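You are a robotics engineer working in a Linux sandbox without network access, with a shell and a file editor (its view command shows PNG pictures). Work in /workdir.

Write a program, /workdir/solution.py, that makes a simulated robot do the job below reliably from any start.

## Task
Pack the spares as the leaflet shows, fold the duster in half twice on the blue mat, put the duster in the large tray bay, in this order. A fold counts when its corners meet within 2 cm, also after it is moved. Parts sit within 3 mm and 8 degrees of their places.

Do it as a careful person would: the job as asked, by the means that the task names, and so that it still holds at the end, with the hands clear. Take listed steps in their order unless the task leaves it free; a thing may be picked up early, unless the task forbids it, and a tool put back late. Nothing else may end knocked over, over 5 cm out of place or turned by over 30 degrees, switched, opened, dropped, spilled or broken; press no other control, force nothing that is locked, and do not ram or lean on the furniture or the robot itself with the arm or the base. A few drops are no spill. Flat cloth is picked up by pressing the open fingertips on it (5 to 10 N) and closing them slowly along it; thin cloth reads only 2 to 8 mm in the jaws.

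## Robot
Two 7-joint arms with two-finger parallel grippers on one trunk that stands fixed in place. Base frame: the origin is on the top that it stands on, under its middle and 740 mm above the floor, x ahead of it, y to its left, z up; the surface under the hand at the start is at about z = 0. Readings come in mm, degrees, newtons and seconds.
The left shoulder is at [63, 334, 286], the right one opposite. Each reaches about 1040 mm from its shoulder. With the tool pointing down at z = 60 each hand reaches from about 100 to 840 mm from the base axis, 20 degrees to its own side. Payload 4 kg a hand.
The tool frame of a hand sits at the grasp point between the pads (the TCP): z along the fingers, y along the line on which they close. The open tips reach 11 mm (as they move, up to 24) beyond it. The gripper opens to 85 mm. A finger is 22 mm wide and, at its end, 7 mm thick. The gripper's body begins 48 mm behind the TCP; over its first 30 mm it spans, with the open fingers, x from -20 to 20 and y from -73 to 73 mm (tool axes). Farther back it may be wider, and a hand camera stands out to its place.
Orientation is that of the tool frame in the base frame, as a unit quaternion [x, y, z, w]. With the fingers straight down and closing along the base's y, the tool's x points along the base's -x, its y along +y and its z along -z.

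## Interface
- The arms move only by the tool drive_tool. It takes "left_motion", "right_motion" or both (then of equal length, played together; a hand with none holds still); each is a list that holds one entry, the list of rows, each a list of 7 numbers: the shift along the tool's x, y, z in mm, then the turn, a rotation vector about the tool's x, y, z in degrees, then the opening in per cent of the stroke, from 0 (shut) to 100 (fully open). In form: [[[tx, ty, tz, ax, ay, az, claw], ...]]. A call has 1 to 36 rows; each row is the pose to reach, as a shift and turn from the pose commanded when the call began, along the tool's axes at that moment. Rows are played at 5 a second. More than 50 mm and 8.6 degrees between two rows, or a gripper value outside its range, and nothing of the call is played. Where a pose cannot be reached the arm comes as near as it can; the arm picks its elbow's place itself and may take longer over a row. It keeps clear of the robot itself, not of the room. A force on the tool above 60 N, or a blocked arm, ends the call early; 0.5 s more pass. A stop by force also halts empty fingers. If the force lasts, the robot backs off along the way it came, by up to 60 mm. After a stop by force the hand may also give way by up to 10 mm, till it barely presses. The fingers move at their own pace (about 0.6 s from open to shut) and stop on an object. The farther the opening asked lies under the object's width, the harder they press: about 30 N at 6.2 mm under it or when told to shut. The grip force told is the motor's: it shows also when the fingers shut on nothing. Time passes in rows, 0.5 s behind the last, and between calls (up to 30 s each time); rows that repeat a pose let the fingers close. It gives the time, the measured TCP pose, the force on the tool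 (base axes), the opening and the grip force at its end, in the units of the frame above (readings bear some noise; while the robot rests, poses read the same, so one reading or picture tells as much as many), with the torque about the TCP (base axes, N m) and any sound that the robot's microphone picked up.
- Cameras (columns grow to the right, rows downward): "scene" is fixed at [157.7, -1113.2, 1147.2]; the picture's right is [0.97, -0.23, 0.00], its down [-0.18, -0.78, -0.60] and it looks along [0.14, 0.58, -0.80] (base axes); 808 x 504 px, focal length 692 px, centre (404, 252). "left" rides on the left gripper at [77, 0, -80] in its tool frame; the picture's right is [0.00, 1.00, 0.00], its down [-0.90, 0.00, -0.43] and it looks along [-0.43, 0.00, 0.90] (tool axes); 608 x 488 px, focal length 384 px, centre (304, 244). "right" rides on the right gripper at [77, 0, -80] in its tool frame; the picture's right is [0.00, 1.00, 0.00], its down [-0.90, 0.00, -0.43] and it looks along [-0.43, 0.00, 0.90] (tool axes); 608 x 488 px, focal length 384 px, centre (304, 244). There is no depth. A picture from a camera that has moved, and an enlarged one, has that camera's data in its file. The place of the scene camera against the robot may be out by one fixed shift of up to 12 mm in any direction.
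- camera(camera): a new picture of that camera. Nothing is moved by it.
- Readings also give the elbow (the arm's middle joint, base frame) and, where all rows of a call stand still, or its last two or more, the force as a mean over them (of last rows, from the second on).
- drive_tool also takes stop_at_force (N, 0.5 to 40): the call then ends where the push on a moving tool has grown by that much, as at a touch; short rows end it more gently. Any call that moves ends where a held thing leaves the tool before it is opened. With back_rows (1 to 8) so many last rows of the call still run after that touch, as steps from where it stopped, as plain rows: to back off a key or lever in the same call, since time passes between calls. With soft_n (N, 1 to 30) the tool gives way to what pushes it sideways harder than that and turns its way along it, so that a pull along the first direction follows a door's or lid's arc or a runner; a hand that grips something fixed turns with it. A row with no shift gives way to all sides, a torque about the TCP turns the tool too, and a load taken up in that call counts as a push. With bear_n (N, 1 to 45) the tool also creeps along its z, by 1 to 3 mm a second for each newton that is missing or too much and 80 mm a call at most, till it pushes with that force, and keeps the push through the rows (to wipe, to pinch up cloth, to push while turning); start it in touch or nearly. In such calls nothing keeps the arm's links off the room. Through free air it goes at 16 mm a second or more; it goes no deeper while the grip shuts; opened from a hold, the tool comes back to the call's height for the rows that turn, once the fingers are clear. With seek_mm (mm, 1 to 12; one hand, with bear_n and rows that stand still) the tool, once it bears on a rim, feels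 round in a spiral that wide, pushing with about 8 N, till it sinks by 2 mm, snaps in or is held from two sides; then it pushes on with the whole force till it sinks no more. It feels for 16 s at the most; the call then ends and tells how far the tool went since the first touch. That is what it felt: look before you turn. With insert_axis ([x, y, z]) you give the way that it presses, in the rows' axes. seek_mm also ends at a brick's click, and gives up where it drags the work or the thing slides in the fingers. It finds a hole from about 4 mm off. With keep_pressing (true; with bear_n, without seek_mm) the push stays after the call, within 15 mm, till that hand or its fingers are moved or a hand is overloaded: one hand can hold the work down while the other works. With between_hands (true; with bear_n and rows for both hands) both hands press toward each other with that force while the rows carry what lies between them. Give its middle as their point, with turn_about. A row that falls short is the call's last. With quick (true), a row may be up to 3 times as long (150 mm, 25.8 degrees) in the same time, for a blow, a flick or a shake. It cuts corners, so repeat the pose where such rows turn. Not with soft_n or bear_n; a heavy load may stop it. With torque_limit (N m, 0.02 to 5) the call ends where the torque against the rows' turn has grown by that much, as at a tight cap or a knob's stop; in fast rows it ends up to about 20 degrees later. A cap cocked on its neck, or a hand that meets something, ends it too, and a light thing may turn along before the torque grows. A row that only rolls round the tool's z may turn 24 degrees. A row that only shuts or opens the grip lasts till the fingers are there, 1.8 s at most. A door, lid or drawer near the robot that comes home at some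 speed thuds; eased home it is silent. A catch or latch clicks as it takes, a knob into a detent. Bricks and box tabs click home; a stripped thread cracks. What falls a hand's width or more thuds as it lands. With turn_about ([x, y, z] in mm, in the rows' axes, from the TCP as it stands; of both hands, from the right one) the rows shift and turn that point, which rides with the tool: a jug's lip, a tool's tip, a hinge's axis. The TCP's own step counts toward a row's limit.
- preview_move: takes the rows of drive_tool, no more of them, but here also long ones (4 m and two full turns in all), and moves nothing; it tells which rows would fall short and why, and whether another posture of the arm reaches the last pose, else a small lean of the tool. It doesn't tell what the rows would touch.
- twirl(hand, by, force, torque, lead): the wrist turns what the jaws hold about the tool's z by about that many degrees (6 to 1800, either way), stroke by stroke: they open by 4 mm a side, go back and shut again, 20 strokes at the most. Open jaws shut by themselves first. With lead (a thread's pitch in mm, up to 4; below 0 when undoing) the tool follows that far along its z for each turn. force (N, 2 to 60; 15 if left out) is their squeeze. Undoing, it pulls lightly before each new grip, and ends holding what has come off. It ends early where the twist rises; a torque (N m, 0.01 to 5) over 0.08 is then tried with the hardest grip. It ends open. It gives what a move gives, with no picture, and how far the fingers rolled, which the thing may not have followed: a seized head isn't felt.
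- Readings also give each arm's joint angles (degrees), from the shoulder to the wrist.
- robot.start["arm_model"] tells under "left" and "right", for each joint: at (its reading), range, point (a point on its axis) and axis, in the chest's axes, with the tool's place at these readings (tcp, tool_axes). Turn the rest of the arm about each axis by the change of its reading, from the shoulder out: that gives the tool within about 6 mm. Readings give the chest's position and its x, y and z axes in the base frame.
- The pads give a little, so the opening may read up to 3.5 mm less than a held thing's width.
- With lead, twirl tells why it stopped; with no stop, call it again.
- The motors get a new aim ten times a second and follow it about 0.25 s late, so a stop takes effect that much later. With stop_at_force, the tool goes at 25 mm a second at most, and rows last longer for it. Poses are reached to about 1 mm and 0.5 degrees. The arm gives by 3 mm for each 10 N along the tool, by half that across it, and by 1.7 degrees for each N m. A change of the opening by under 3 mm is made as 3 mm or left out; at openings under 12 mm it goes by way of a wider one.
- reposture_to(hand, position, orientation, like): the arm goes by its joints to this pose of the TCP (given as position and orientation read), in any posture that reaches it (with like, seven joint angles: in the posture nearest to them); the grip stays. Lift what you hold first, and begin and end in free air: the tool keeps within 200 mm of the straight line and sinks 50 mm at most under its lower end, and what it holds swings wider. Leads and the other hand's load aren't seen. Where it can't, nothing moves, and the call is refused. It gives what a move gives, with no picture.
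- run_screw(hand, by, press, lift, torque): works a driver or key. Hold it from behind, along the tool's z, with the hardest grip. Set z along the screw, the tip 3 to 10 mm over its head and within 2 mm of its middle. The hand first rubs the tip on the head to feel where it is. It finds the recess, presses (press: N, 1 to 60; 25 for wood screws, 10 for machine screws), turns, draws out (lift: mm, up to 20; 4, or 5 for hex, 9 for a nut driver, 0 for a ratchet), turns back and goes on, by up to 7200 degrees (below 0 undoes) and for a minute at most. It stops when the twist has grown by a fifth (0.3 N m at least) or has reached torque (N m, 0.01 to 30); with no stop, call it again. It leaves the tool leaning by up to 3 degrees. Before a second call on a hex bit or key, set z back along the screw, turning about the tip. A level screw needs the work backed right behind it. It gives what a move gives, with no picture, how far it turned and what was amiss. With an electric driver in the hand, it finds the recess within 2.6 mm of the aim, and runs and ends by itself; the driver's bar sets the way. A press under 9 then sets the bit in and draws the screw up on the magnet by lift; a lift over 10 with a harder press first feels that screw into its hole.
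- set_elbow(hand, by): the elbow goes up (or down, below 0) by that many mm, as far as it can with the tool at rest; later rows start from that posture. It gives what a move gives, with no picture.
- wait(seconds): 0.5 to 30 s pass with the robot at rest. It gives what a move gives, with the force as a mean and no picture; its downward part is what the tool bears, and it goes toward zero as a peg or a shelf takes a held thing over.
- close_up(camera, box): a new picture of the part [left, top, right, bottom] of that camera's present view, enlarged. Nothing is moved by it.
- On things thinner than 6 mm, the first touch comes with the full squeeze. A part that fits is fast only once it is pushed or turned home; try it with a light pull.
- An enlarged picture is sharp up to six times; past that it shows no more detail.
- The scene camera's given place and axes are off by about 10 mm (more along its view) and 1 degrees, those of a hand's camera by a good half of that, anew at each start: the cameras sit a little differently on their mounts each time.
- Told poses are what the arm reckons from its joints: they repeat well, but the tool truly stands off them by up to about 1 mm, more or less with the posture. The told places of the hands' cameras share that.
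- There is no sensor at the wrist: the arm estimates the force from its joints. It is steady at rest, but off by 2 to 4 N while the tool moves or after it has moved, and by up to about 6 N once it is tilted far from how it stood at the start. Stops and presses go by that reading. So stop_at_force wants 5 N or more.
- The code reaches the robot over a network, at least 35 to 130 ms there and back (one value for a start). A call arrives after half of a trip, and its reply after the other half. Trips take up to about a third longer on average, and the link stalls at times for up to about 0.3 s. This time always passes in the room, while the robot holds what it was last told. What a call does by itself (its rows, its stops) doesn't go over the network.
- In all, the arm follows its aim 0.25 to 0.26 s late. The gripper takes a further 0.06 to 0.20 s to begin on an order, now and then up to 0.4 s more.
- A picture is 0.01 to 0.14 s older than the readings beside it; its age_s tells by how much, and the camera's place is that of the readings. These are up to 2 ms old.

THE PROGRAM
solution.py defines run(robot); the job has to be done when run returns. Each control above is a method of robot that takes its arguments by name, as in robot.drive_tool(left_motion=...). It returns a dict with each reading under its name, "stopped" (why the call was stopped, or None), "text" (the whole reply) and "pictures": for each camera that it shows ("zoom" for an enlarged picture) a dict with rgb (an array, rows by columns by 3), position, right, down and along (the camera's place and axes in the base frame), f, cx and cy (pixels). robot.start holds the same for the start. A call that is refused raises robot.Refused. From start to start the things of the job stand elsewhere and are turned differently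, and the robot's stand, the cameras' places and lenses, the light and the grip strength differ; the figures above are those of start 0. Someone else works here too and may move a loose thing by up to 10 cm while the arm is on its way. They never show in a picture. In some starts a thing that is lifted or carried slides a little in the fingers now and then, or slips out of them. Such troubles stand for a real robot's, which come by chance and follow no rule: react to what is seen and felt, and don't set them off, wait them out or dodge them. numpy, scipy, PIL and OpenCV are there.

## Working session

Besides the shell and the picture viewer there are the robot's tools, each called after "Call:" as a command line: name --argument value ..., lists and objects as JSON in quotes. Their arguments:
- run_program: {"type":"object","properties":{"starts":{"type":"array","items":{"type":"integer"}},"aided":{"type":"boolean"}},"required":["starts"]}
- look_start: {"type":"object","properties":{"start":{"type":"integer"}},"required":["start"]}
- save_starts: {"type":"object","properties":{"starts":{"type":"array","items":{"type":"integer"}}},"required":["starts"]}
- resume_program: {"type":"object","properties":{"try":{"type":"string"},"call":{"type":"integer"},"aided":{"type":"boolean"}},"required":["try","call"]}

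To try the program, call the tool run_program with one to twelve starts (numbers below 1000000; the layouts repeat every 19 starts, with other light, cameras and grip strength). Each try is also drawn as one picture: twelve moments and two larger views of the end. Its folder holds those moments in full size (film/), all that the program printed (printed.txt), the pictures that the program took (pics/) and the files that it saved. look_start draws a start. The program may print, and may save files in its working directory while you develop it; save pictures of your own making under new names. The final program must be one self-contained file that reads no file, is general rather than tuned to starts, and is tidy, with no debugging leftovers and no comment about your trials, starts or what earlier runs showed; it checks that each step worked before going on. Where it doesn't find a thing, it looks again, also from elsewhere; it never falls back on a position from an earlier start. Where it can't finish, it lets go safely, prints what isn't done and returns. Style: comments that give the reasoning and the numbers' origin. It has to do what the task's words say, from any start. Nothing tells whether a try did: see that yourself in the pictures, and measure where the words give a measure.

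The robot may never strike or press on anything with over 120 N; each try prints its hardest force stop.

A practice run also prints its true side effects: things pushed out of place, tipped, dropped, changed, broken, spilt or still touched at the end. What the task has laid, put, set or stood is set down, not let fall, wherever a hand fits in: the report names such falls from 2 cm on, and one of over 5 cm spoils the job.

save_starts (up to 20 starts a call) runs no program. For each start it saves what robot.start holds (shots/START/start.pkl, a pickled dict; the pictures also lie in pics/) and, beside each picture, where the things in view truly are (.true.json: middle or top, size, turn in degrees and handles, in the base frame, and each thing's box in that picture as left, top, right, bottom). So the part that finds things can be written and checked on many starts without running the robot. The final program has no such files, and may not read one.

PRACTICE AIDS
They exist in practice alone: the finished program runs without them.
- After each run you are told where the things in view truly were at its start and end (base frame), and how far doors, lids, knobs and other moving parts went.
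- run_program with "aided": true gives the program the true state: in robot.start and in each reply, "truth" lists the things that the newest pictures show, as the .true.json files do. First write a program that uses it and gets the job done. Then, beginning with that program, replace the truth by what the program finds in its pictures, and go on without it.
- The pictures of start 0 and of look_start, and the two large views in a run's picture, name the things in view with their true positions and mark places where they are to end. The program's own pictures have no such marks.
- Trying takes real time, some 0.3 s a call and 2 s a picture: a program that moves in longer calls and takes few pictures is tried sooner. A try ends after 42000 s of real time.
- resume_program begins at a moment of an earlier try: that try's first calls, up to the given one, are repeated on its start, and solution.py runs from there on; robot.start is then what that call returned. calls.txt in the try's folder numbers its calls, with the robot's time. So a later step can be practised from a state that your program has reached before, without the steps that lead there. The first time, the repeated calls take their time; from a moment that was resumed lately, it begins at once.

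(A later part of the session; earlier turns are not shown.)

View /workdir/tmp/bay_c.png

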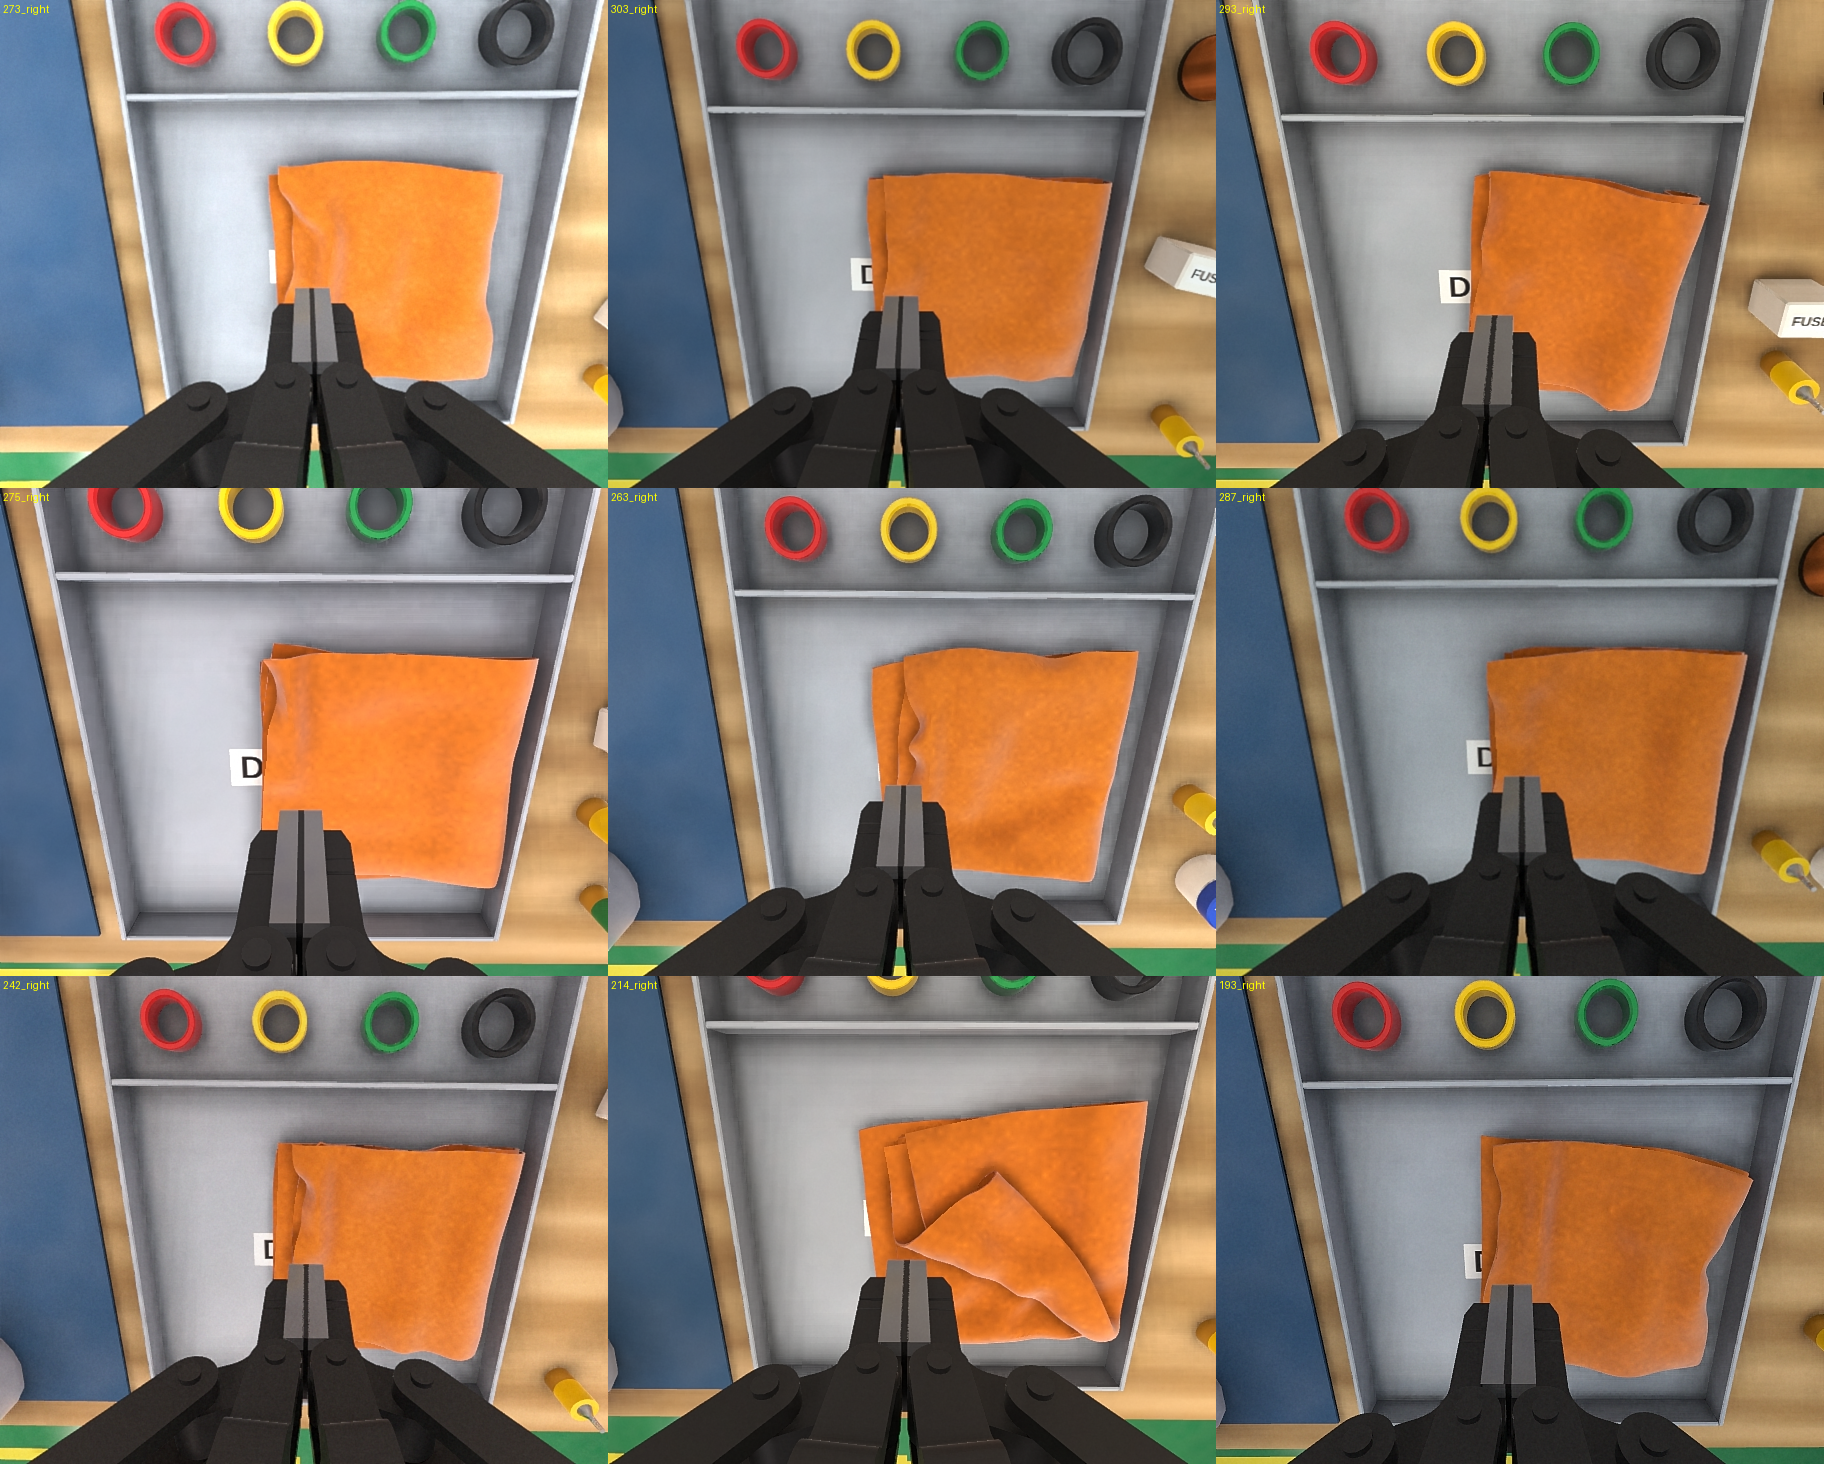

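```bash
cd /workdir; cat dev/chain.py; python dev/chain.py '190_*,191_*,192_*,195_*,197_*' | cut -c1-170
```

```text
"""per attempt: half fold, stack on mat, nose width, stack in bay (rel. L4), and what the program measured"""
import sys,glob,re,numpy as np
def cs(l): return np.array([[float(x) for x in m] for m in re.findall(r'(-?\d+),(-?\d+),(-?\d+)',l)])
def rel(C): return ' '.join('%3d,%3d,%2d'%tuple(c-C[3]) for c in C[:3])
def sp(C,n): return max(np.linalg.norm((a-b)[:n]) for a in C for b in C)
for d in [d for g in sys.argv[1].split(',') for d in sorted(glob.glob('/workdir/runs/'+g))]:
    row=None
    def out():
        if row and len(row)>2: print(' | '.join(row))
    for l in open(d+'/log.txt'):
        if ' FLAT ' in l: out(); row=[d[-11:-8]+'/'+d.split('start')[1]]; st=0; w=[]
        if not row: continue
        C=cs(l)
        if ' measure ' in l and st==0 and len(C)==4: row.append('TB %3d,%3d %3d,%3d'%(*(C[2]-C[3])[:2],*(C[1]-C[0])[:2])); st=1
        if ' taken ' in l: t=l.split(); w.append(t[4]); last=C
        if ' APART ' in l and len(C)==4:
            t=l.split(); row.append('%-8s'%'/'.join(w[-2:])+rel(C)+' =%2d/%2d'%(sp(C,2),sp(C,3))+' m'+','.join('%2d'%float(x) for x in t[3:6] if ',' not in x)); w=[]
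    out()
190/44 | TB   6, 16   4, 11 | 3.2       5, -1, 8  -2,  9, 3   6,  8, 0 =12/13 m10,11 | 6.5      13, -2, 7   3,  7, 5   5,  5, 1 =13/14 m 8,10
190/45 | TB  -7, -6  -9,  2 | 3.2      -9,  8, 9 -10,  1, 4 -11, -6, 2 =14/15 m 1, 4 | 9.6      10, 12,-3   7,  4, 0   5, -4, 2 =16/17 m16,14
190/47 | TB   1,  1  -1,  1 | 2.7      -7,  6,15 -11,  5,12   1,  3, 1 =12/17 m 2, 5 | 9.4      36, 11, 9   6, -1,18   6,  0, 2 =37/38 m36,37
190/49 | TB  -3,  2 -15,  8 | 8.7     -14, -1, 9 -16,  3, 9 -16, -4, 0 =16/18 m19,23 | 4.4     -12, -1,18 -16,  2,11 -17, -5, 0 =17/21 m 4, 9
190/51 | TB  14, -2   7,-22 | 4        -8,  4, 5 -22,-28, 4   7,  7, 3 =45/45 m33,17 | 8.8      21, 18, 7  -2,-25, 7  20,  9, 9 =48/48 m26,29
190/52 | TB   5,  5   0,  2 | 7.6     -16, -2, 4 -37, -2, 0 -20, -4, 0 =37/37 m37,37 | 4.9     -27, -7, 9 -35, -7, 0 -19,-10, 0 =35/35 m 7, 7
191/58 | TB  10,  8   3,-10 | 6.7      14,  1, 7   8,-10, 2   4,  2, 1 =14/15 m14,16,15 | 10.7/10.7 25,  1,12   9,-11, 6   1,  0, 1 =25/27 m26,27,23
191/59 | TB   2,  1   5,  8 | 2.6     -28,  5,21 -35, 12,15 -30,  5, 9 =37/39 m 7,12,13
191/60 | TB   3,  1   0,  4 | 6.8      20, -2,11  16,  2, 5   3,  0, 2 =20/22 m20,21,13 | 7.5/7.5  19, -5,11  15,  0, 6   3,  0, 2 =19/22 m17,17,-2
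191/63 | TB  -2, -4  -8,  0 | 6.7       8, -6,23   8,-15,14  -2, -1,11 =17/25 m10,15,16 | 8/8      22,  4,20  11,-12,15   0,  0,11 =22/30 m18,21, 8
191/64 | TB   3,  2   5, 13 | 4.3       4, -2, 3   3,-19, 3  -2,  1, 2 =20/20 m 5, 7,10 | 4.9      16, -4,11   0,-12, 8   0,  1, 5 =17/19 m16,17,10
191/65 | TB   5,  2  -6,  4 | 3.6      36, 15,19  22,-24, 4   3,  4, 3 =41/44 m42,41,30 | 8.7/5.9  47,  8,24  28,-22, 3   1,  2, 2 =47/53 m58,64,33
191/67 | TB  14, -1  12,-12 | 3.2      15,  5,12   1, -6, 0  10, -1, 1 =17/21 m15,17,10 | 4.8      32, 10,11  13,  0, 0  20,  3, 0 =33/35 m32,31,18
192/68 | TB  13,  3   1,  2 | 6         6, 17,13  -9, 16,-2   3, 10, 0 =18/22 m14,14,22 | 9.2      20, 19,14   0, 17,-1   2,  9, 1 =27/30 m18,21,16
192/68 | TB  11,  4   0,  4 | 6.8       4, 10,15 -13,  6, 0   6,  8, 1 =19/23 m15,18,35 | 9.6      18, 12,15   0, 10, 0  10,  9, 0 =21/26 m17,19,15
192/69 | TB   2,  9  -3, 22 | 3.6     -12,-15,14   6, -4, 5   2,  9, 4 =27/29 m30,25,20
192/72 | TB   4,  1  -4, 15 | 2.9       9,-17,22  -3,  1, 4   2, -2, 2 =21/29 m22,26,13
192/74 | TB   9,  2   0,  7 | 6         5, -3,10  28,  9, 4  -1, -1, 1 =30/30 m 7,13,20 | 7.6       9,-12, 9  27, 11, 5   1, -4, 1 =30/30 m14,17,14
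192/76 | TB  -8,  0  -5, 10 | 6.5       4, -5, 5 -20,  3,12  -9,  2, 2 =25/26 m15,18,16 | 12.1     34,  3, 1  14, 11,11  10,  7, 0 =34/34 m22,27, 4
192/76 | TB -12,-13 -17,  9 | 9.5/6.8  -5, -2, 8  -5,  0, 8 -12,-14, 0 =18/18 m 3,10,21 | 10       17, 12, 2  10,  2, 8  -2, -8, 0 =27/27 m24,21,10
192/77 | TB  -3, 15 -15, 21 | 3.6      15,-16, 7  22,  1, 3  -5, 16, 0 =37/38 m47,49,19
195/82 | TB   3, -1   2,  3 | 4.1      28,-18,43   4,-19,18   4,  1,11 =33/54 m24,27, 3 | 6.5      29,-18,42   3,-15,20   4,  1,12 =34/54 m26,28,-2
195/83 | TB  -7, 12 -12, -3 | 3.2      12, -5, 7  10, -9, 2  -3,  4, 3 =18/18 m17,19,18 | 7.2      27,  3, 5  13, -6, 2  -1,  4, 2 =28/28 m27,25,24
197/85 | TB  -6, 13  -7,  2 | 5.2      -5, -3,17  -9,  0,10   0,  7, 1 =11/19 m11, 9,14 | 6.4       4, -3,18   1,  0,11   2,  5, 1 = 8/18 m 8,10, 3
197/86 | TB -13,  7  -9, 16 | 2.9     -21,-17, 6 -23,  0, 4 -13,  5, 0 =27/27 m22,22, 9
197/88 | TB  -5, -2  -7, 15 | 3.2      -8,-24,10 -10, -5,11  -6, -1, 6 =25/27 m22,23,27
197/89 | TB -10, -2 -15, -7 | 3.6     -27,  2, 9  -9,-12, 0  -7,  2, 9 =27/28 m 2, 4,31
197/89 | TB  -8, -1 -14,  7 | 3.1       9,  0,19  -6,  2, 2  -9, -2, 1 =18/25 m16,18,19 | 5.7      14,  0,19  -3,  0, 2  -5, -2, 1 =19/26 m18,21, 6
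197/89 | TB   8, -4   2,-10 | 8/3.6    21,  6,32  11, 13, 2   7, -1,17 =21/38 m24,19,29
197/90 | TB  24,  5  13,-10 | 5.5      21, -2, 6  15, -2, 8  21,  7,15 =22/26 m19,21, 8
197/91 | TB   7, -6  -1, -1 | 3.2     -26,-11,21 -29,  0, 1  -8, -2, 5 =29/35 m 6, 7,39
197/93 | TB   8,  4   1, -8 | 3.1      -9,  5,14  -8,-16, 1   5,  2, 1 =22/24 m 2, 3,14 | 7.2       4,  7,14   5,-14, 2  14,  4,-1 =21/24 m 7, 4,11
197/94 | TB  10, 16   5,  0 | 2.8      10, 12, 9  10, 17,-2   5,  6, 3 =19/19 m 6, 5,24
```

```bash
cd /workdir; cat dev/src/a_head.py dev/src/c_move.py dev/src/d_bench.py
```

```text
"""Pack the spares, fold the duster twice on the mat and lay it in the large tray bay.

Lengths are in mm and angles in degrees. Sizes of the things are their catalogue sizes;
where the things stand is always read from the pictures of the two hand cameras.
"""
import cv2
import numpy as np
from scipy import ndimage
from scipy.optimize import least_squares, nnls
from scipy.spatial.transform import Rotation

HANDS = ("left", "right")
UP = np.array([0.0, 0.0, 1.0])
STROKE = 85.0                              # full opening of the jaws
CAMERA_AT = np.array([77.0, 0.0, -80.0])   # hand camera in the tool frame
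CAMERA_TILT = 25.5                         # its axis against the tool's: asin(0.43)
WRIST = 310.0                              # TCP to the centre of the wrist
SHOULDER = {"left": np.array([63.0, 334, 286]), "right": np.array([63.0, -334, 286])}
FOLDED_ARM = 262.0                         # least shoulder-to-wrist span the elbow allows

# The tray in its own frame: u along the rows of holders, v from the bay to the holders.
TRAY_HALF = (113.0, 165.0)
TRAY_FLOOR, TRAY_RIM = 4.0, 24.0
BAY_CENTRE, BAY_HALF = (0.0, -64.0), (110.0, 95.0)
DIVIDER = 31.0                             # v of the wall between the bay and the holders
RING_TOP, RING_WALL = 20.0, 3.0
MAT_HALF, MAT_TOP = 190.0, 3.0
DUSTER = 270.0                             # side of the open duster


class Spare:
    """A part. `bands` are its stretches as (colour, width, (from height, to height)), the telling one
    first; `tips` is the height above its foot at which the fingertips hold it; `seat` is its holder
    in the tray frame and `holder` that holder's colour."""

    def __init__(self, name, size, height, bands, tips, seat, holder):
        self.name, self.size, self.height, self.bands = name, size, height, bands
        self.tips, self.seat, self.holder = tips, seat, holder
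        self.colour, _, self.band = bands[0]
        self.boxy = size[0] != size[1]
        self.two_headed = bands[0][0] == bands[-1][0]   # both ends look alike from afar
        self.radius = np.hypot(*size) / 2 if self.boxy else size[0] / 2
        self.play = 1.0 if self.boxy else 1.5     # between it and its holder, each side
        self.skin, self.normals, self.paint = self.sample()
        self.colours = np.array([colour for colour, _, _ in bands])[self.paint]

    def sample(self):
        """Some 300 evenly spread points of the surface, with their normals and their band's number."""
        x, y, z = grid = np.mgrid[-20:20, -20:20, -2:66] + 0.5
        solid = np.zeros(x.shape, int)
        for k, (_, width, (low, high)) in enumerate(self.bands):
            across = (abs(x) < width / 2) & (abs(y) < self.size[1] / 2) if self.boxy else np.hypot(x, y) < width / 2
            solid[across & (low < z) & (z < high)] = k + 1
        slope = -np.array(np.gradient(ndimage.gaussian_filter(np.float32(solid > 0), 1.0)))
        shell = np.flatnonzero((solid > 0) & ~ndimage.binary_erosion(solid > 0))
        chosen = np.random.default_rng(0).permutation(shell)[:300]
        normals = slope.reshape(3, -1).T[chosen]
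        normals /= np.linalg.norm(normals, axis=1, keepdims=True) + 1e-9
        return grid.reshape(3, -1).T[chosen] + normals / 2, normals, solid.ravel()[chosen] - 1


def nozzle(colour, u):
    return Spare(colour + " nozzle", (18, 18), 46, ((colour, 18, (13, 31)), ("brass", 18, (0, 13))), 19, (u, 65), colour)


# In the order of the leaflet's steps 2 to 7, each with the holder that the leaflet shows.
SPARES = (
    Spare("oil dropper", (30, 30), 74, (("amber", 30, (1, 47)), ("amber", 23, (47, 52)), ("plain", 16, (52, 64))),
          26, (-81, 129), "amber"),
    Spare("grease pot", (36, 36), 32, (("blue", 36, (24, 32)), ("plain", 34, (0, 24))), 20, (-27, 129), "blue"),
    Spare("test wire spool", (33, 33), 34, (("black", 33, (32, 34)), ("copper", 30, (2, 32)), ("black", 33, (0, 2))),
          20, (27, 129), "brown"),
    Spare("fuse pack", (36, 22), 32, (("plain", 36, (0, 32)),), 19, (81, 129), "bright"),
    Spare("spare sensor", (22, 22), 46, (("black", 22, (36, 46)), ("plain", 21, (0, 36))), 22, (81, 65), "black"),
    nozzle("green", 27), nozzle("yellow", -27), nozzle("red", -81),
)
RINGED = tuple(s for s in SPARES if s.holder in ("amber", "blue", "green", "yellow", "red"))   # these mark the tray


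class Trouble(Exception):
    """A step that could not be finished."""


def heading(angle):
    a = np.radians(angle)
    return np.array([np.cos(a), np.sin(a), 0.0])


def bearing(d):
    return np.degrees(np.arctan2(d[1], d[0]))


def wrap(angle, period=360.0):
    return (angle + period / 2) % period - period / 2


def unit(d):
    return d / max(np.linalg.norm(d), 1e-9)


def at_height(p, z):
    return np.array([p[0], p[1], z], float)


class Frame:
    """A place and a turn on the table; calling it maps (u, v, z) to the base frame."""

    def __init__(self, centre, yaw):
        self.centre, self.yaw = at_height(centre, 0), float(yaw)
        self.u, self.v = heading(yaw), heading(yaw + 90)

    def __call__(self, u, v, z=0.0):
        u, v, z = (np.asarray(x, float)[..., None] for x in (u, v, z))
        return self.centre + u * self.u + v * self.v + z * UP

    def local(self, p):
        d = np.asarray(p, float)[..., :2] - self.centre[:2]
        return np.stack([d @ self.u[:2], d @ self.v[:2]], -1)


# --------------------------------------------------------------------------- motion

def tip_length(gap):
    """How far the fingertips stand beyond the TCP: the linkage draws them back as the jaws open."""
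    return float(np.interp(gap, (0, 20, 45, 60, STROKE), (24, 24, 21.5, 18, 11)))


class Pose:
    """A TCP pose. At yaw 0 the jaws close along the base's y, and the camera is always on the side
    yaw + 180. `lean` is a level vector: where the fingers point, and by how many degrees off plumb.
    The wrists can turn from yaw -30 to 300, so yaws are never wrapped."""

    def __init__(self, place, yaw, lean=np.zeros(3), gap=None):
        self.place, self.yaw, self.lean, self.gap = np.array(place, float), yaw, np.array(lean, float), gap

    @property
    def turn(self):
        tip = Rotation.from_rotvec(np.cross(self.lean, UP), degrees=True)
        return tip * Rotation.from_euler("z", self.yaw, degrees=True) * Rotation.from_quat([0, 1, 0, 0])

    def but(self, **changes):
        return Pose(**{**vars(self), **changes})

    def shifted(self, d):
        return self.but(place=self.place + d)

    def toward(self, other, t):
        mix = [a + t * (b - a) for a, b in zip((self.place, self.yaw, self.lean), (other.place, other.yaw, other.lean))]
        return Pose(*mix, other.gap)

    def eased(self, hand, way=None):
        """Near its own foot the arm can't hold the tool plumb, as the elbow folds only so far. Lean the
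        fingers toward `way` (by default toward the foot) until the wrist is far enough out."""
        way = unit(at_height(SHOULDER[hand] - self.place, 0)) if way is None else way
        for extra in np.arange(0, 45, 0.5):
            pose = self.but(lean=self.lean + extra * way)
            if np.linalg.norm(pose.place - pose.turn.apply(WRIST * UP) - SHOULDER[hand]) >= FOLDED_ARM:
                break
        return pose

    @staticmethod
    def of_tips(tips, yaw, lean, gap):
        """The pose that has the middle between the fingertips at `tips`."""
        pose = Pose(tips, yaw, lean, gap)
        return pose.shifted(-pose.turn.apply(tip_length(gap) * UP))

    @staticmethod
    def looking(target, distance, yaw, slant=0.0, gap=0.0):
        """The pose whose camera looks at `target`, `slant` degrees off straight down."""
        pose = Pose(target, yaw, (CAMERA_TILT - slant) * heading(yaw + 180), gap)
        axis = np.array([-np.sin(np.radians(CAMERA_TILT)), 0, np.cos(np.radians(CAMERA_TILT))])
        return pose.shifted(-pose.turn.apply(distance * axis + CAMERA_AT))


def row_count(legs, step, turn):
    """How many rows of that length and turn the longest of these pairs of poses needs."""
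    return max(int(np.ceil(max(np.linalg.norm(a.place - b.place) / step, (abs(a.yaw - b.yaw) + np.linalg.norm(a.lean - b.lean)) / turn, 1)))
               for a, b in legs)


class Arms:
    """Absolute moves on top of drive_tool, whose rows count from the pose last commanded."""

    def __init__(self, robot):
        self.robot, self.now = robot, robot.start
        self.aim, self.unsure = {}, set()
        for hand in HANDS:
            self.aim[hand] = self.measured(hand, 0.0).but(gap=min(self.width(hand), STROKE))

    def measured(self, hand, near=None):
        turn = Rotation.from_quat(self.now[hand + "_orientation"])
        axis = turn.apply(UP)
        lean = unit(at_height(axis, 0)) * np.degrees(np.arccos(np.clip(-axis[2], -1, 1)))
        yaw = bearing((Rotation.from_rotvec(np.cross(UP, lean), degrees=True) * turn).apply([-1, 0, 0]))
        near = self.aim[hand].yaw if near is None else near
        gap = self.aim[hand].gap if hand in self.aim else None
        return Pose(self.now[hand + "_position"], near + wrap(yaw - near), lean, gap)

    def width(self, hand):
        return self.now[hand + "_gripper_width"]

    def gripping(self, hand):
        return self.width(hand) > 0.45 and self.now[hand + "_grip_force"] > 2.5   # one layer of cloth reads 0.5 mm or more

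    def force(self, hand):
        return np.array(self.now[hand + "_contact_force"], float)

    def motions(self, rows):
        """{hand: [Pose, ...]} as the robot takes it: along the tool's axes, from the pose last commanded."""
        motions = {}
        for hand, poses in rows.items():
            back = self.aim[hand].turn.inv()
            motions[hand + "_motion"] = [[
                [*back.apply(p.place - self.aim[hand].place).tolist(),
                 *(back * p.turn).as_rotvec(degrees=True).tolist(),
                 float(np.clip((p.gap or 0) / STROKE * 100, 0, 100))] for p in poses]]
        return motions

    def can(self, rows):
        """Whether the arms could pass through {hand: [Pose, ...]}, by the robot's own reckoning."""
        # The way there is split in two, so that a turn by over 180 degrees can be told from one the other way round.
        motions = self.motions({hand: [self.aim[hand].toward(poses[0], 0.5), *poses] for hand, poses in rows.items()})
        for (steps,) in motions.values():
            for before, row in zip(steps, steps[1:]):
                turn = np.array(row[3:6])
                row[3:6] = min(turn, turn - 360 * unit(turn), key=lambda t: np.linalg.norm(t - before[3:6])).tolist()
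        return "fall short" not in self.robot.preview_move(**motions)["text"]

    def play(self, rows, **options):
        """Drive through {hand: [Pose, ...]}. True if every row was played and reached."""
        for first in range(0, len(next(iter(rows.values()))), 36):
            chunk = {hand: poses[first:first + 36] for hand, poses in rows.items()}
            self.now = self.robot.drive_tool(**self.motions(chunk), **options)
            done = not self.now["stopped"]
            for hand, poses in chunk.items():
                self.aim[hand] = poses[-1]
                there = self.measured(hand)
                off = np.linalg.norm(there.place - poses[-1].place)
                twist = np.degrees((there.turn.inv() * poses[-1].turn).magnitude())
                loaded = np.linalg.norm(self.force(hand)) > 5
                # After a stop or a press the robot's aim is only roughly known, and a loaded arm gives:
                # take the reading for it, and once more when the hand is next in free air.
                if self.now["stopped"] or "bear_n" in options or off > 8 or twist > 3:
                    self.aim[hand] = there
                    self.unsure.add(hand)
                    done = done and ("bear_n" in options or (off < 15 and twist < 5))
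                elif not loaded and (hand in self.unsure or off > 2.5 or twist > 1):
                    self.aim[hand] = there
                    self.unsure.discard(hand)
            if not done:
                return False
        return True

    def go(self, step=45.0, ease=None, **ways):
        """Straight lines through the waypoints given as left= and right=, `step` mm a row. Other
        keywords go to drive_tool. A waypoint without a gap keeps the jaws as they are."""
        options = {k: ways.pop(k) for k in list(ways) if k not in HANDS}
        ways = {hand: way if isinstance(way, list) else [way] for hand, way in ways.items()}
        rows = {hand: [self.aim[hand]] for hand in ways}
        for goals in zip(*ways.values()):
            legs = {}
            for hand, goal in zip(ways, goals):
                start = rows[hand][-1]
                legs[hand] = start, goal.but(gap=start.gap if goal.gap is None else goal.gap).eased(hand, ease)
            count = row_count(legs.values(), step, 6.5)
            for k in range(1, count + 1):
                # A row may turn by 8.6 degrees. Where the easing sets in suddenly, one has to be split.
                row = {hand: (rows[hand][-1], a.toward(b, k / count).eased(hand, ease)) for hand, (a, b) in legs.items()}
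                parts = row_count(row.values(), 49.0, 8.2)
                for hand, (a, b) in row.items():
                    rows[hand] += [a.toward(b, j / parts) for j in range(1, parts + 1)]
        return self.play({hand: r[1:] for hand, r in rows.items()}, **options)

    def reposture(self, hand, pose, joints):
        """Go there by the joints, into the posture nearest to these angles, if the robot finds a way."""
        try:
            self.now = self.robot.reposture_to(hand=hand, position=pose.place.tolist(),
                                               orientation=pose.turn.as_quat().tolist(), like=joints)
        except self.robot.Refused:
            return
        self.aim[hand] = self.measured(hand, pose.yaw)

    def settle(self, hand, pose):
        """Go there and take out what the joints' friction leaves over, about a millimetre."""
        self.go(30.0, **{hand: pose})
        for _ in range(2):
            there = self.measured(hand)
            if np.linalg.norm((there.place - pose.place)[:2]) < 0.4:
                break
            self.aim[hand] = there
            self.go(**{hand: pose})

    def jaws(self, steps=1, **gaps):
        self.play({hand: [self.aim[hand].but(gap=self.aim[hand].gap + (gap - self.aim[hand].gap) * k / steps)
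                          for k in range(1, steps + 1)] for hand, gap in gaps.items()})

    def lift(self, z, *hands, step=30.0):
        """Straight up to that height, for those of the hands that are lower."""
        ways = {h: self.aim[h].but(place=at_height(self.aim[h].place, z)) for h in hands if self.aim[h].place[2] < z}
        return self.go(step, **ways) if ways else True

    def touch(self, hand, depth, force=5.0):
        """Sink by `depth` at most, until something is felt. True if it was."""
        self.go(3.0, stop_at_force=force, **{hand: self.aim[hand].shifted(-depth * UP)})
        return "force" in (self.now["stopped"] or "")


# --------------------------------------------------------------------------- the bench

PARKED = {"left": Pose((220, 110, 330), 135), "right": Pose((420, -470, 330), 135)}
ELBOW_UP = {"left": [54, -5, 0, 107, 0, 78, -2], "right": [-21, 10, 0, 91, 0, 79, -21]}   # joints there, with the rolls at 0
HOVER = 165.0   # TCP height from which what lies under the tool shows clear of the fingers and their load


class Bench:
    """The robot with what it has learnt about its cameras and the table."""

    def __init__(self, robot):
        self.robot, self.arms = robot, Arms(robot)
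        self.mount = {hand: np.zeros(6) for hand in HANDS}
        self.white = {hand: np.ones(3) for hand in HANDS}
        self.tray = self.mat = None

    def look(self, hand, pose=None):
        arms = self.arms
        if pose is not None and not arms.go(**{hand: pose}) and np.linalg.norm(arms.aim[hand].place - pose.place) > 80:
            self.park(hand)   # the robot itself was in the way
            arms.go(**{hand: pose})
        picture = self.robot.camera(camera=hand)["pictures"][hand]
        return View(picture, self.mount[hand], self.white[hand])

    def park(self, hand):
        """Up and back toward the arm's own side, in one line: a stretched arm can't go straight up.
        Work near its foot can wind the upper arm round, which would cost it reach; that is undone here."""
        arms, pose = self.arms, PARKED[hand]
        if np.linalg.norm(arms.aim[hand].place - pose.place) > 5:
            arms.go(**{hand: pose})
        if abs(np.subtract(arms.now[hand + "_joint angles"], ELBOW_UP[hand])).max() > 35:
            arms.reposture(hand, pose, ELBOW_UP[hand])

    def find_tray(self):
        """Look over the right arm's part of the table until the tray shows."""
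        for x, y in ((400, -430), (480, -300), (420, -600), (300, -560), (560, -460)):
            tray = self.look("right", Pose((x, y, 330), 135)).tray()
            if tray is not None:
                self.tray = tray
                return
        raise Trouble("the tray was not found")

    def rings(self, view, reach, spares=RINGED):
        """Sightings of those empty holders that lie clear of the picture's edge and the fingers."""
        found = []
        for spare in spares:
            x, y = view.project(self.tray(*spare.seat, RING_TOP / 2))
            if 35 < x < 573 and 35 < y < (255 if abs(x - 304) < 150 else 300):
                centre, quality = view.holder(spare, self.tray, reach)
                if quality > 0.4:
                    found.append((view, spare, view.project(centre)))
        return found

    def learn_tray(self):
        """Find the tray. Its grey floor tells the right camera's colour cast, its rings the true mount."""
        self.find_tray()
        # Near and far, turned and shifted: only so do a mount's shift and its twist come apart.
        views = [self.look("right", Pose(self.tray(u, v, z), self.tray.yaw + yaw)) for u, v, z, yaw in
                 ((-30, 30, 300, 180), (-20, 90, 170, 180), (-30, 70, 160, 265), (40, 110, 290, 265), (-30, 110, 170, 90))]
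        floor = np.concatenate([view.plan(view.rgb, Frame(self.tray(u, -10), 0), TRAY_FLOOR, 16, 2).reshape(-1, 3)
                                for view in views for u in (-55, 55)])
        grey = np.median(floor[floor.min(axis=1) > 75], axis=0)   # not the fingers, nor outside the picture
        self.white["right"] = grey / grey[1]
        for view in views:
            view.set_white(self.white["right"])
        for reach in (20, 5):
            seen = [s for view in views for s in self.rings(view, reach)]
            if len(seen) < 10:
                return False
            self.mount["right"], self.tray, miss = fit_mount(
                views, lambda tray: [view.project(tray(*spare.seat, (TRAY_FLOOR + RING_TOP) / 2)) - px for view, spare, px in seen],
                self.tray, self.mount["right"])
        log("calibrated right", self.mount["right"], len(seen), miss, self.tray.centre, self.tray.yaw)
        return miss < 0.6

    def learn_mat(self):
        """Find the mat, with its u toward the tray. Its blue and its edges calibrate the left camera."""
        for x, y in ((130, -110), (300, -100), (200, 50), (250, -220)):
            view = self.look("left", Pose.looking((x, y, 0), 480, 135))
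            if (mat := view.mat()) is not None:
                break
        else:
            return False
        toward = bearing(self.tray.centre - mat.centre)
        self.mat = mat = Frame(mat.centre, toward + wrap(mat.yaw - toward, 90))
        blue = np.median(view.rgb[view.colour("mat") > 0.9], axis=0)
        self.white["left"] = blue / blue[1] / np.exp((-0.31, 0, 0.26))   # the mat's own colour under white light
        views = [self.look("left", Pose.looking(mat(u, v), distance, mat.yaw + yaw, slant)) for u, v, distance, yaw, slant in
                 ((-40, 40, 480, 180, 0), (-110, 150, 240, 180, 25), (-70, 90, 330, 100, 20), (90, 110, 250, 180, 5), (20, 90, 400, 260, 10))]
        for reach in (25, 6):
            seen = [(view, k, view.mat_edge(Frame(self.mat.centre, self.mat.yaw + k), reach)) for view in views for k in (0, 90, 180, 270)]
            if sum(len(px) for _, _, px in seen) < 60:
                return False
            self.mount["left"], self.mat, miss = fit_mount(
                views, lambda mat: [(Frame(mat.centre, mat.yaw + k).local(view.hit(px, MAT_TOP))[:, 0] - MAT_HALF)
                                    * view.f / view.place[2] for view, k, px in seen], self.mat, self.mount["left"])
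        log("calibrated left", self.mount["left"], sum(len(px) for _, _, px in seen), miss, self.mat.centre, self.mat.yaw, show=True)
        return miss < 0.6

    def get_bearings(self):
        self.arms.jaws(left=0, right=0)   # shut fingers hide least of the picture
        self.park("left")
        if not any(self.learn_tray() for _ in range(3)):
            raise Trouble("the right camera could not be calibrated on the tray's rings")
        self.park("right")
        if not any(self.learn_mat() for _ in range(3)):
            raise Trouble("the blue mat was not found")
        self.park("left")
```

```bash
cd /workdir; grep -n "def feel" -r dev/*.py dev/src_*/ | head; grep -h -i "felt\|feel" runs/17[5-9]_*/log.txt runs/18*_*/log.txt runs/12[01]_*/log.txt 2>/dev/null | cut -c1-170 | head -60
```

```text
dev/src_ctx15/g_fold.py:373:    def feel(self, hand, quad, k, depths):
[136]   felt 40:2.3 16:2.4 10:2.3 0.8 179,49,4 179,46,5 -96,47,17 -98,51,4 |277
[144]   felt 40:2.4 16:2.2 10:2.1 0.8 179,49,4 179,46,5 -97,46,14 -98,51,4 |277
[186]   felt 45:3.6 22:2.6 16:2.4 10:2.2 0.7 -111,21,14 -112,21,4 -97,46,5 -98,51,4 |34
[128]   no feel
[135]   felt 40:2.3 13:1.6 1.1 176,51,4 185,61,7 -88,47,5 -99,48,4 |285
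[132]   felt 40:2.2 13:1.3 1.3 183,49,7 175,59,8 -97,60,18 -94,36,13 |280
[139]   felt 40:0.1 13:-0.8 3 183,49,7 175,59,8 -97,60,18 -94,36,13 |280
[169]   no feel
[209]   felt 45:2.2 20:-0.2 13:0.7 2.52 280,-143,15 278,-129,11 269,-119,18 260,-141,13 |27
[162]   felt 40:2.6 13:1.8 1.1 172,45,6 178,45,8 -95,43,4 -103,59,7 |281
[170]   felt 40:-9.6 13:-10.4 12.8 172,45,6 178,45,8 -95,43,4 -103,59,7 |281
[206]   felt 45:3.2 20:2.5 13:2.1 1.4 -95,33,7 -100,34,5 -96,43,4 -103,59,5 |27
[245]   felt 45:2.4 20:-0.5 13:-0.3 2.46 279,-130,9 278,-131,7 278,-120,6 265,-110,10 |25
[109]   no feel
[116]   felt 40:2.5 13:1.8 0.9 192,75,4 177,45,5 -99,47,4 -82,47,4 |293
[345]   felt 40:2.3 13:2.1 1 168,50,4 172,49,5 -98,50,21 -103,52,10 |275
[347]   no feel
[377]   no feel
[409]   no feel
[122]   felt 40:2.7 13:2.0 1 180,97,7 181,58,17 -82,27,4 -87,61,5 |271
[129]   felt 40:2.0 13:1.5 0.8 180,97,7 181,58,17 -84,27,4 -87,61,6 |273
[165]   felt 45:3.8 20:2.8 13:2.4 0.7 -99,73,19 -98,46,4 -84,26,4 -87,61,4 |52
[204]   felt 45:2.9 20:1.1 13:1.6 2.32 285,-122,14 267,-134,16 282,-142,5 285,-107,5 |35
[139]   felt 40:2.5 13:1.6 1.7 184,63,5 183,45,7 -89,45,4 -93,53,4 |277
[146]   felt 40:2.0 13:1.6 1.7 184,63,5 183,45,7 -89,45,4 -93,53,4 |277
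[182]   felt 45:3.7 20:3.2 13:2.6 1.5 -86,62,17 -90,50,16 -91,44,5 -93,53,4 |22
[214]   no feel
[135]   felt 40:2.8 13:0.4 0.1 193,81,4 162,48,15 -101,45,4 -77,48,4 |297
[142]   felt 40:2.1 13:1.4 0.7 193,81,4 162,48,15 -101,45,4 -77,48,4 |297
[230]   felt 40:1.8 13:0.1 0.1 186,68,4 169,37,11 -104,42,4 -86,49,6 |291
[237]   felt 40:2.0 13:1.1 0.8 186,68,4 168,36,11 -104,42,4 -86,49,6 |291
[121]   felt 40:2.3 13:1.4 1.1 180,61,4 182,50,13 -88,29,4 -87,62,6 |271
[128]   felt 40:1.9 13:1.2 1.1 180,61,4 182,50,13 -89,30,4 -87,62,6 |272
[177]   felt 45:4.1 20:1.8 13:1.2 1.1 -74,52,12 -108,49,4 -94,30,4 -89,62,4 |34
[217]   felt 45:2.9 20:1.3 13:0.6 1.31 338,-113,11 289,-120,5 295,-139,5 301,-108,5 |51
[282]   felt 40:2.5 13:1.3 0.9 186,61,4 176,52,8 -97,45,4 -87,51,5 |283
[289]   felt 40:2.0 13:1.5 1.2 186,61,4 176,52,8 -98,45,4 -87,51,4 |284
[295]   felt 40:2.1 13:-0.3 1 167,49,4 182,66,4 -81,64,6 -107,57,4 |289
[302]   felt 40:2.7 13:1.5 0.8 167,49,4 182,66,4 -81,64,6 -107,57,4 |289
```

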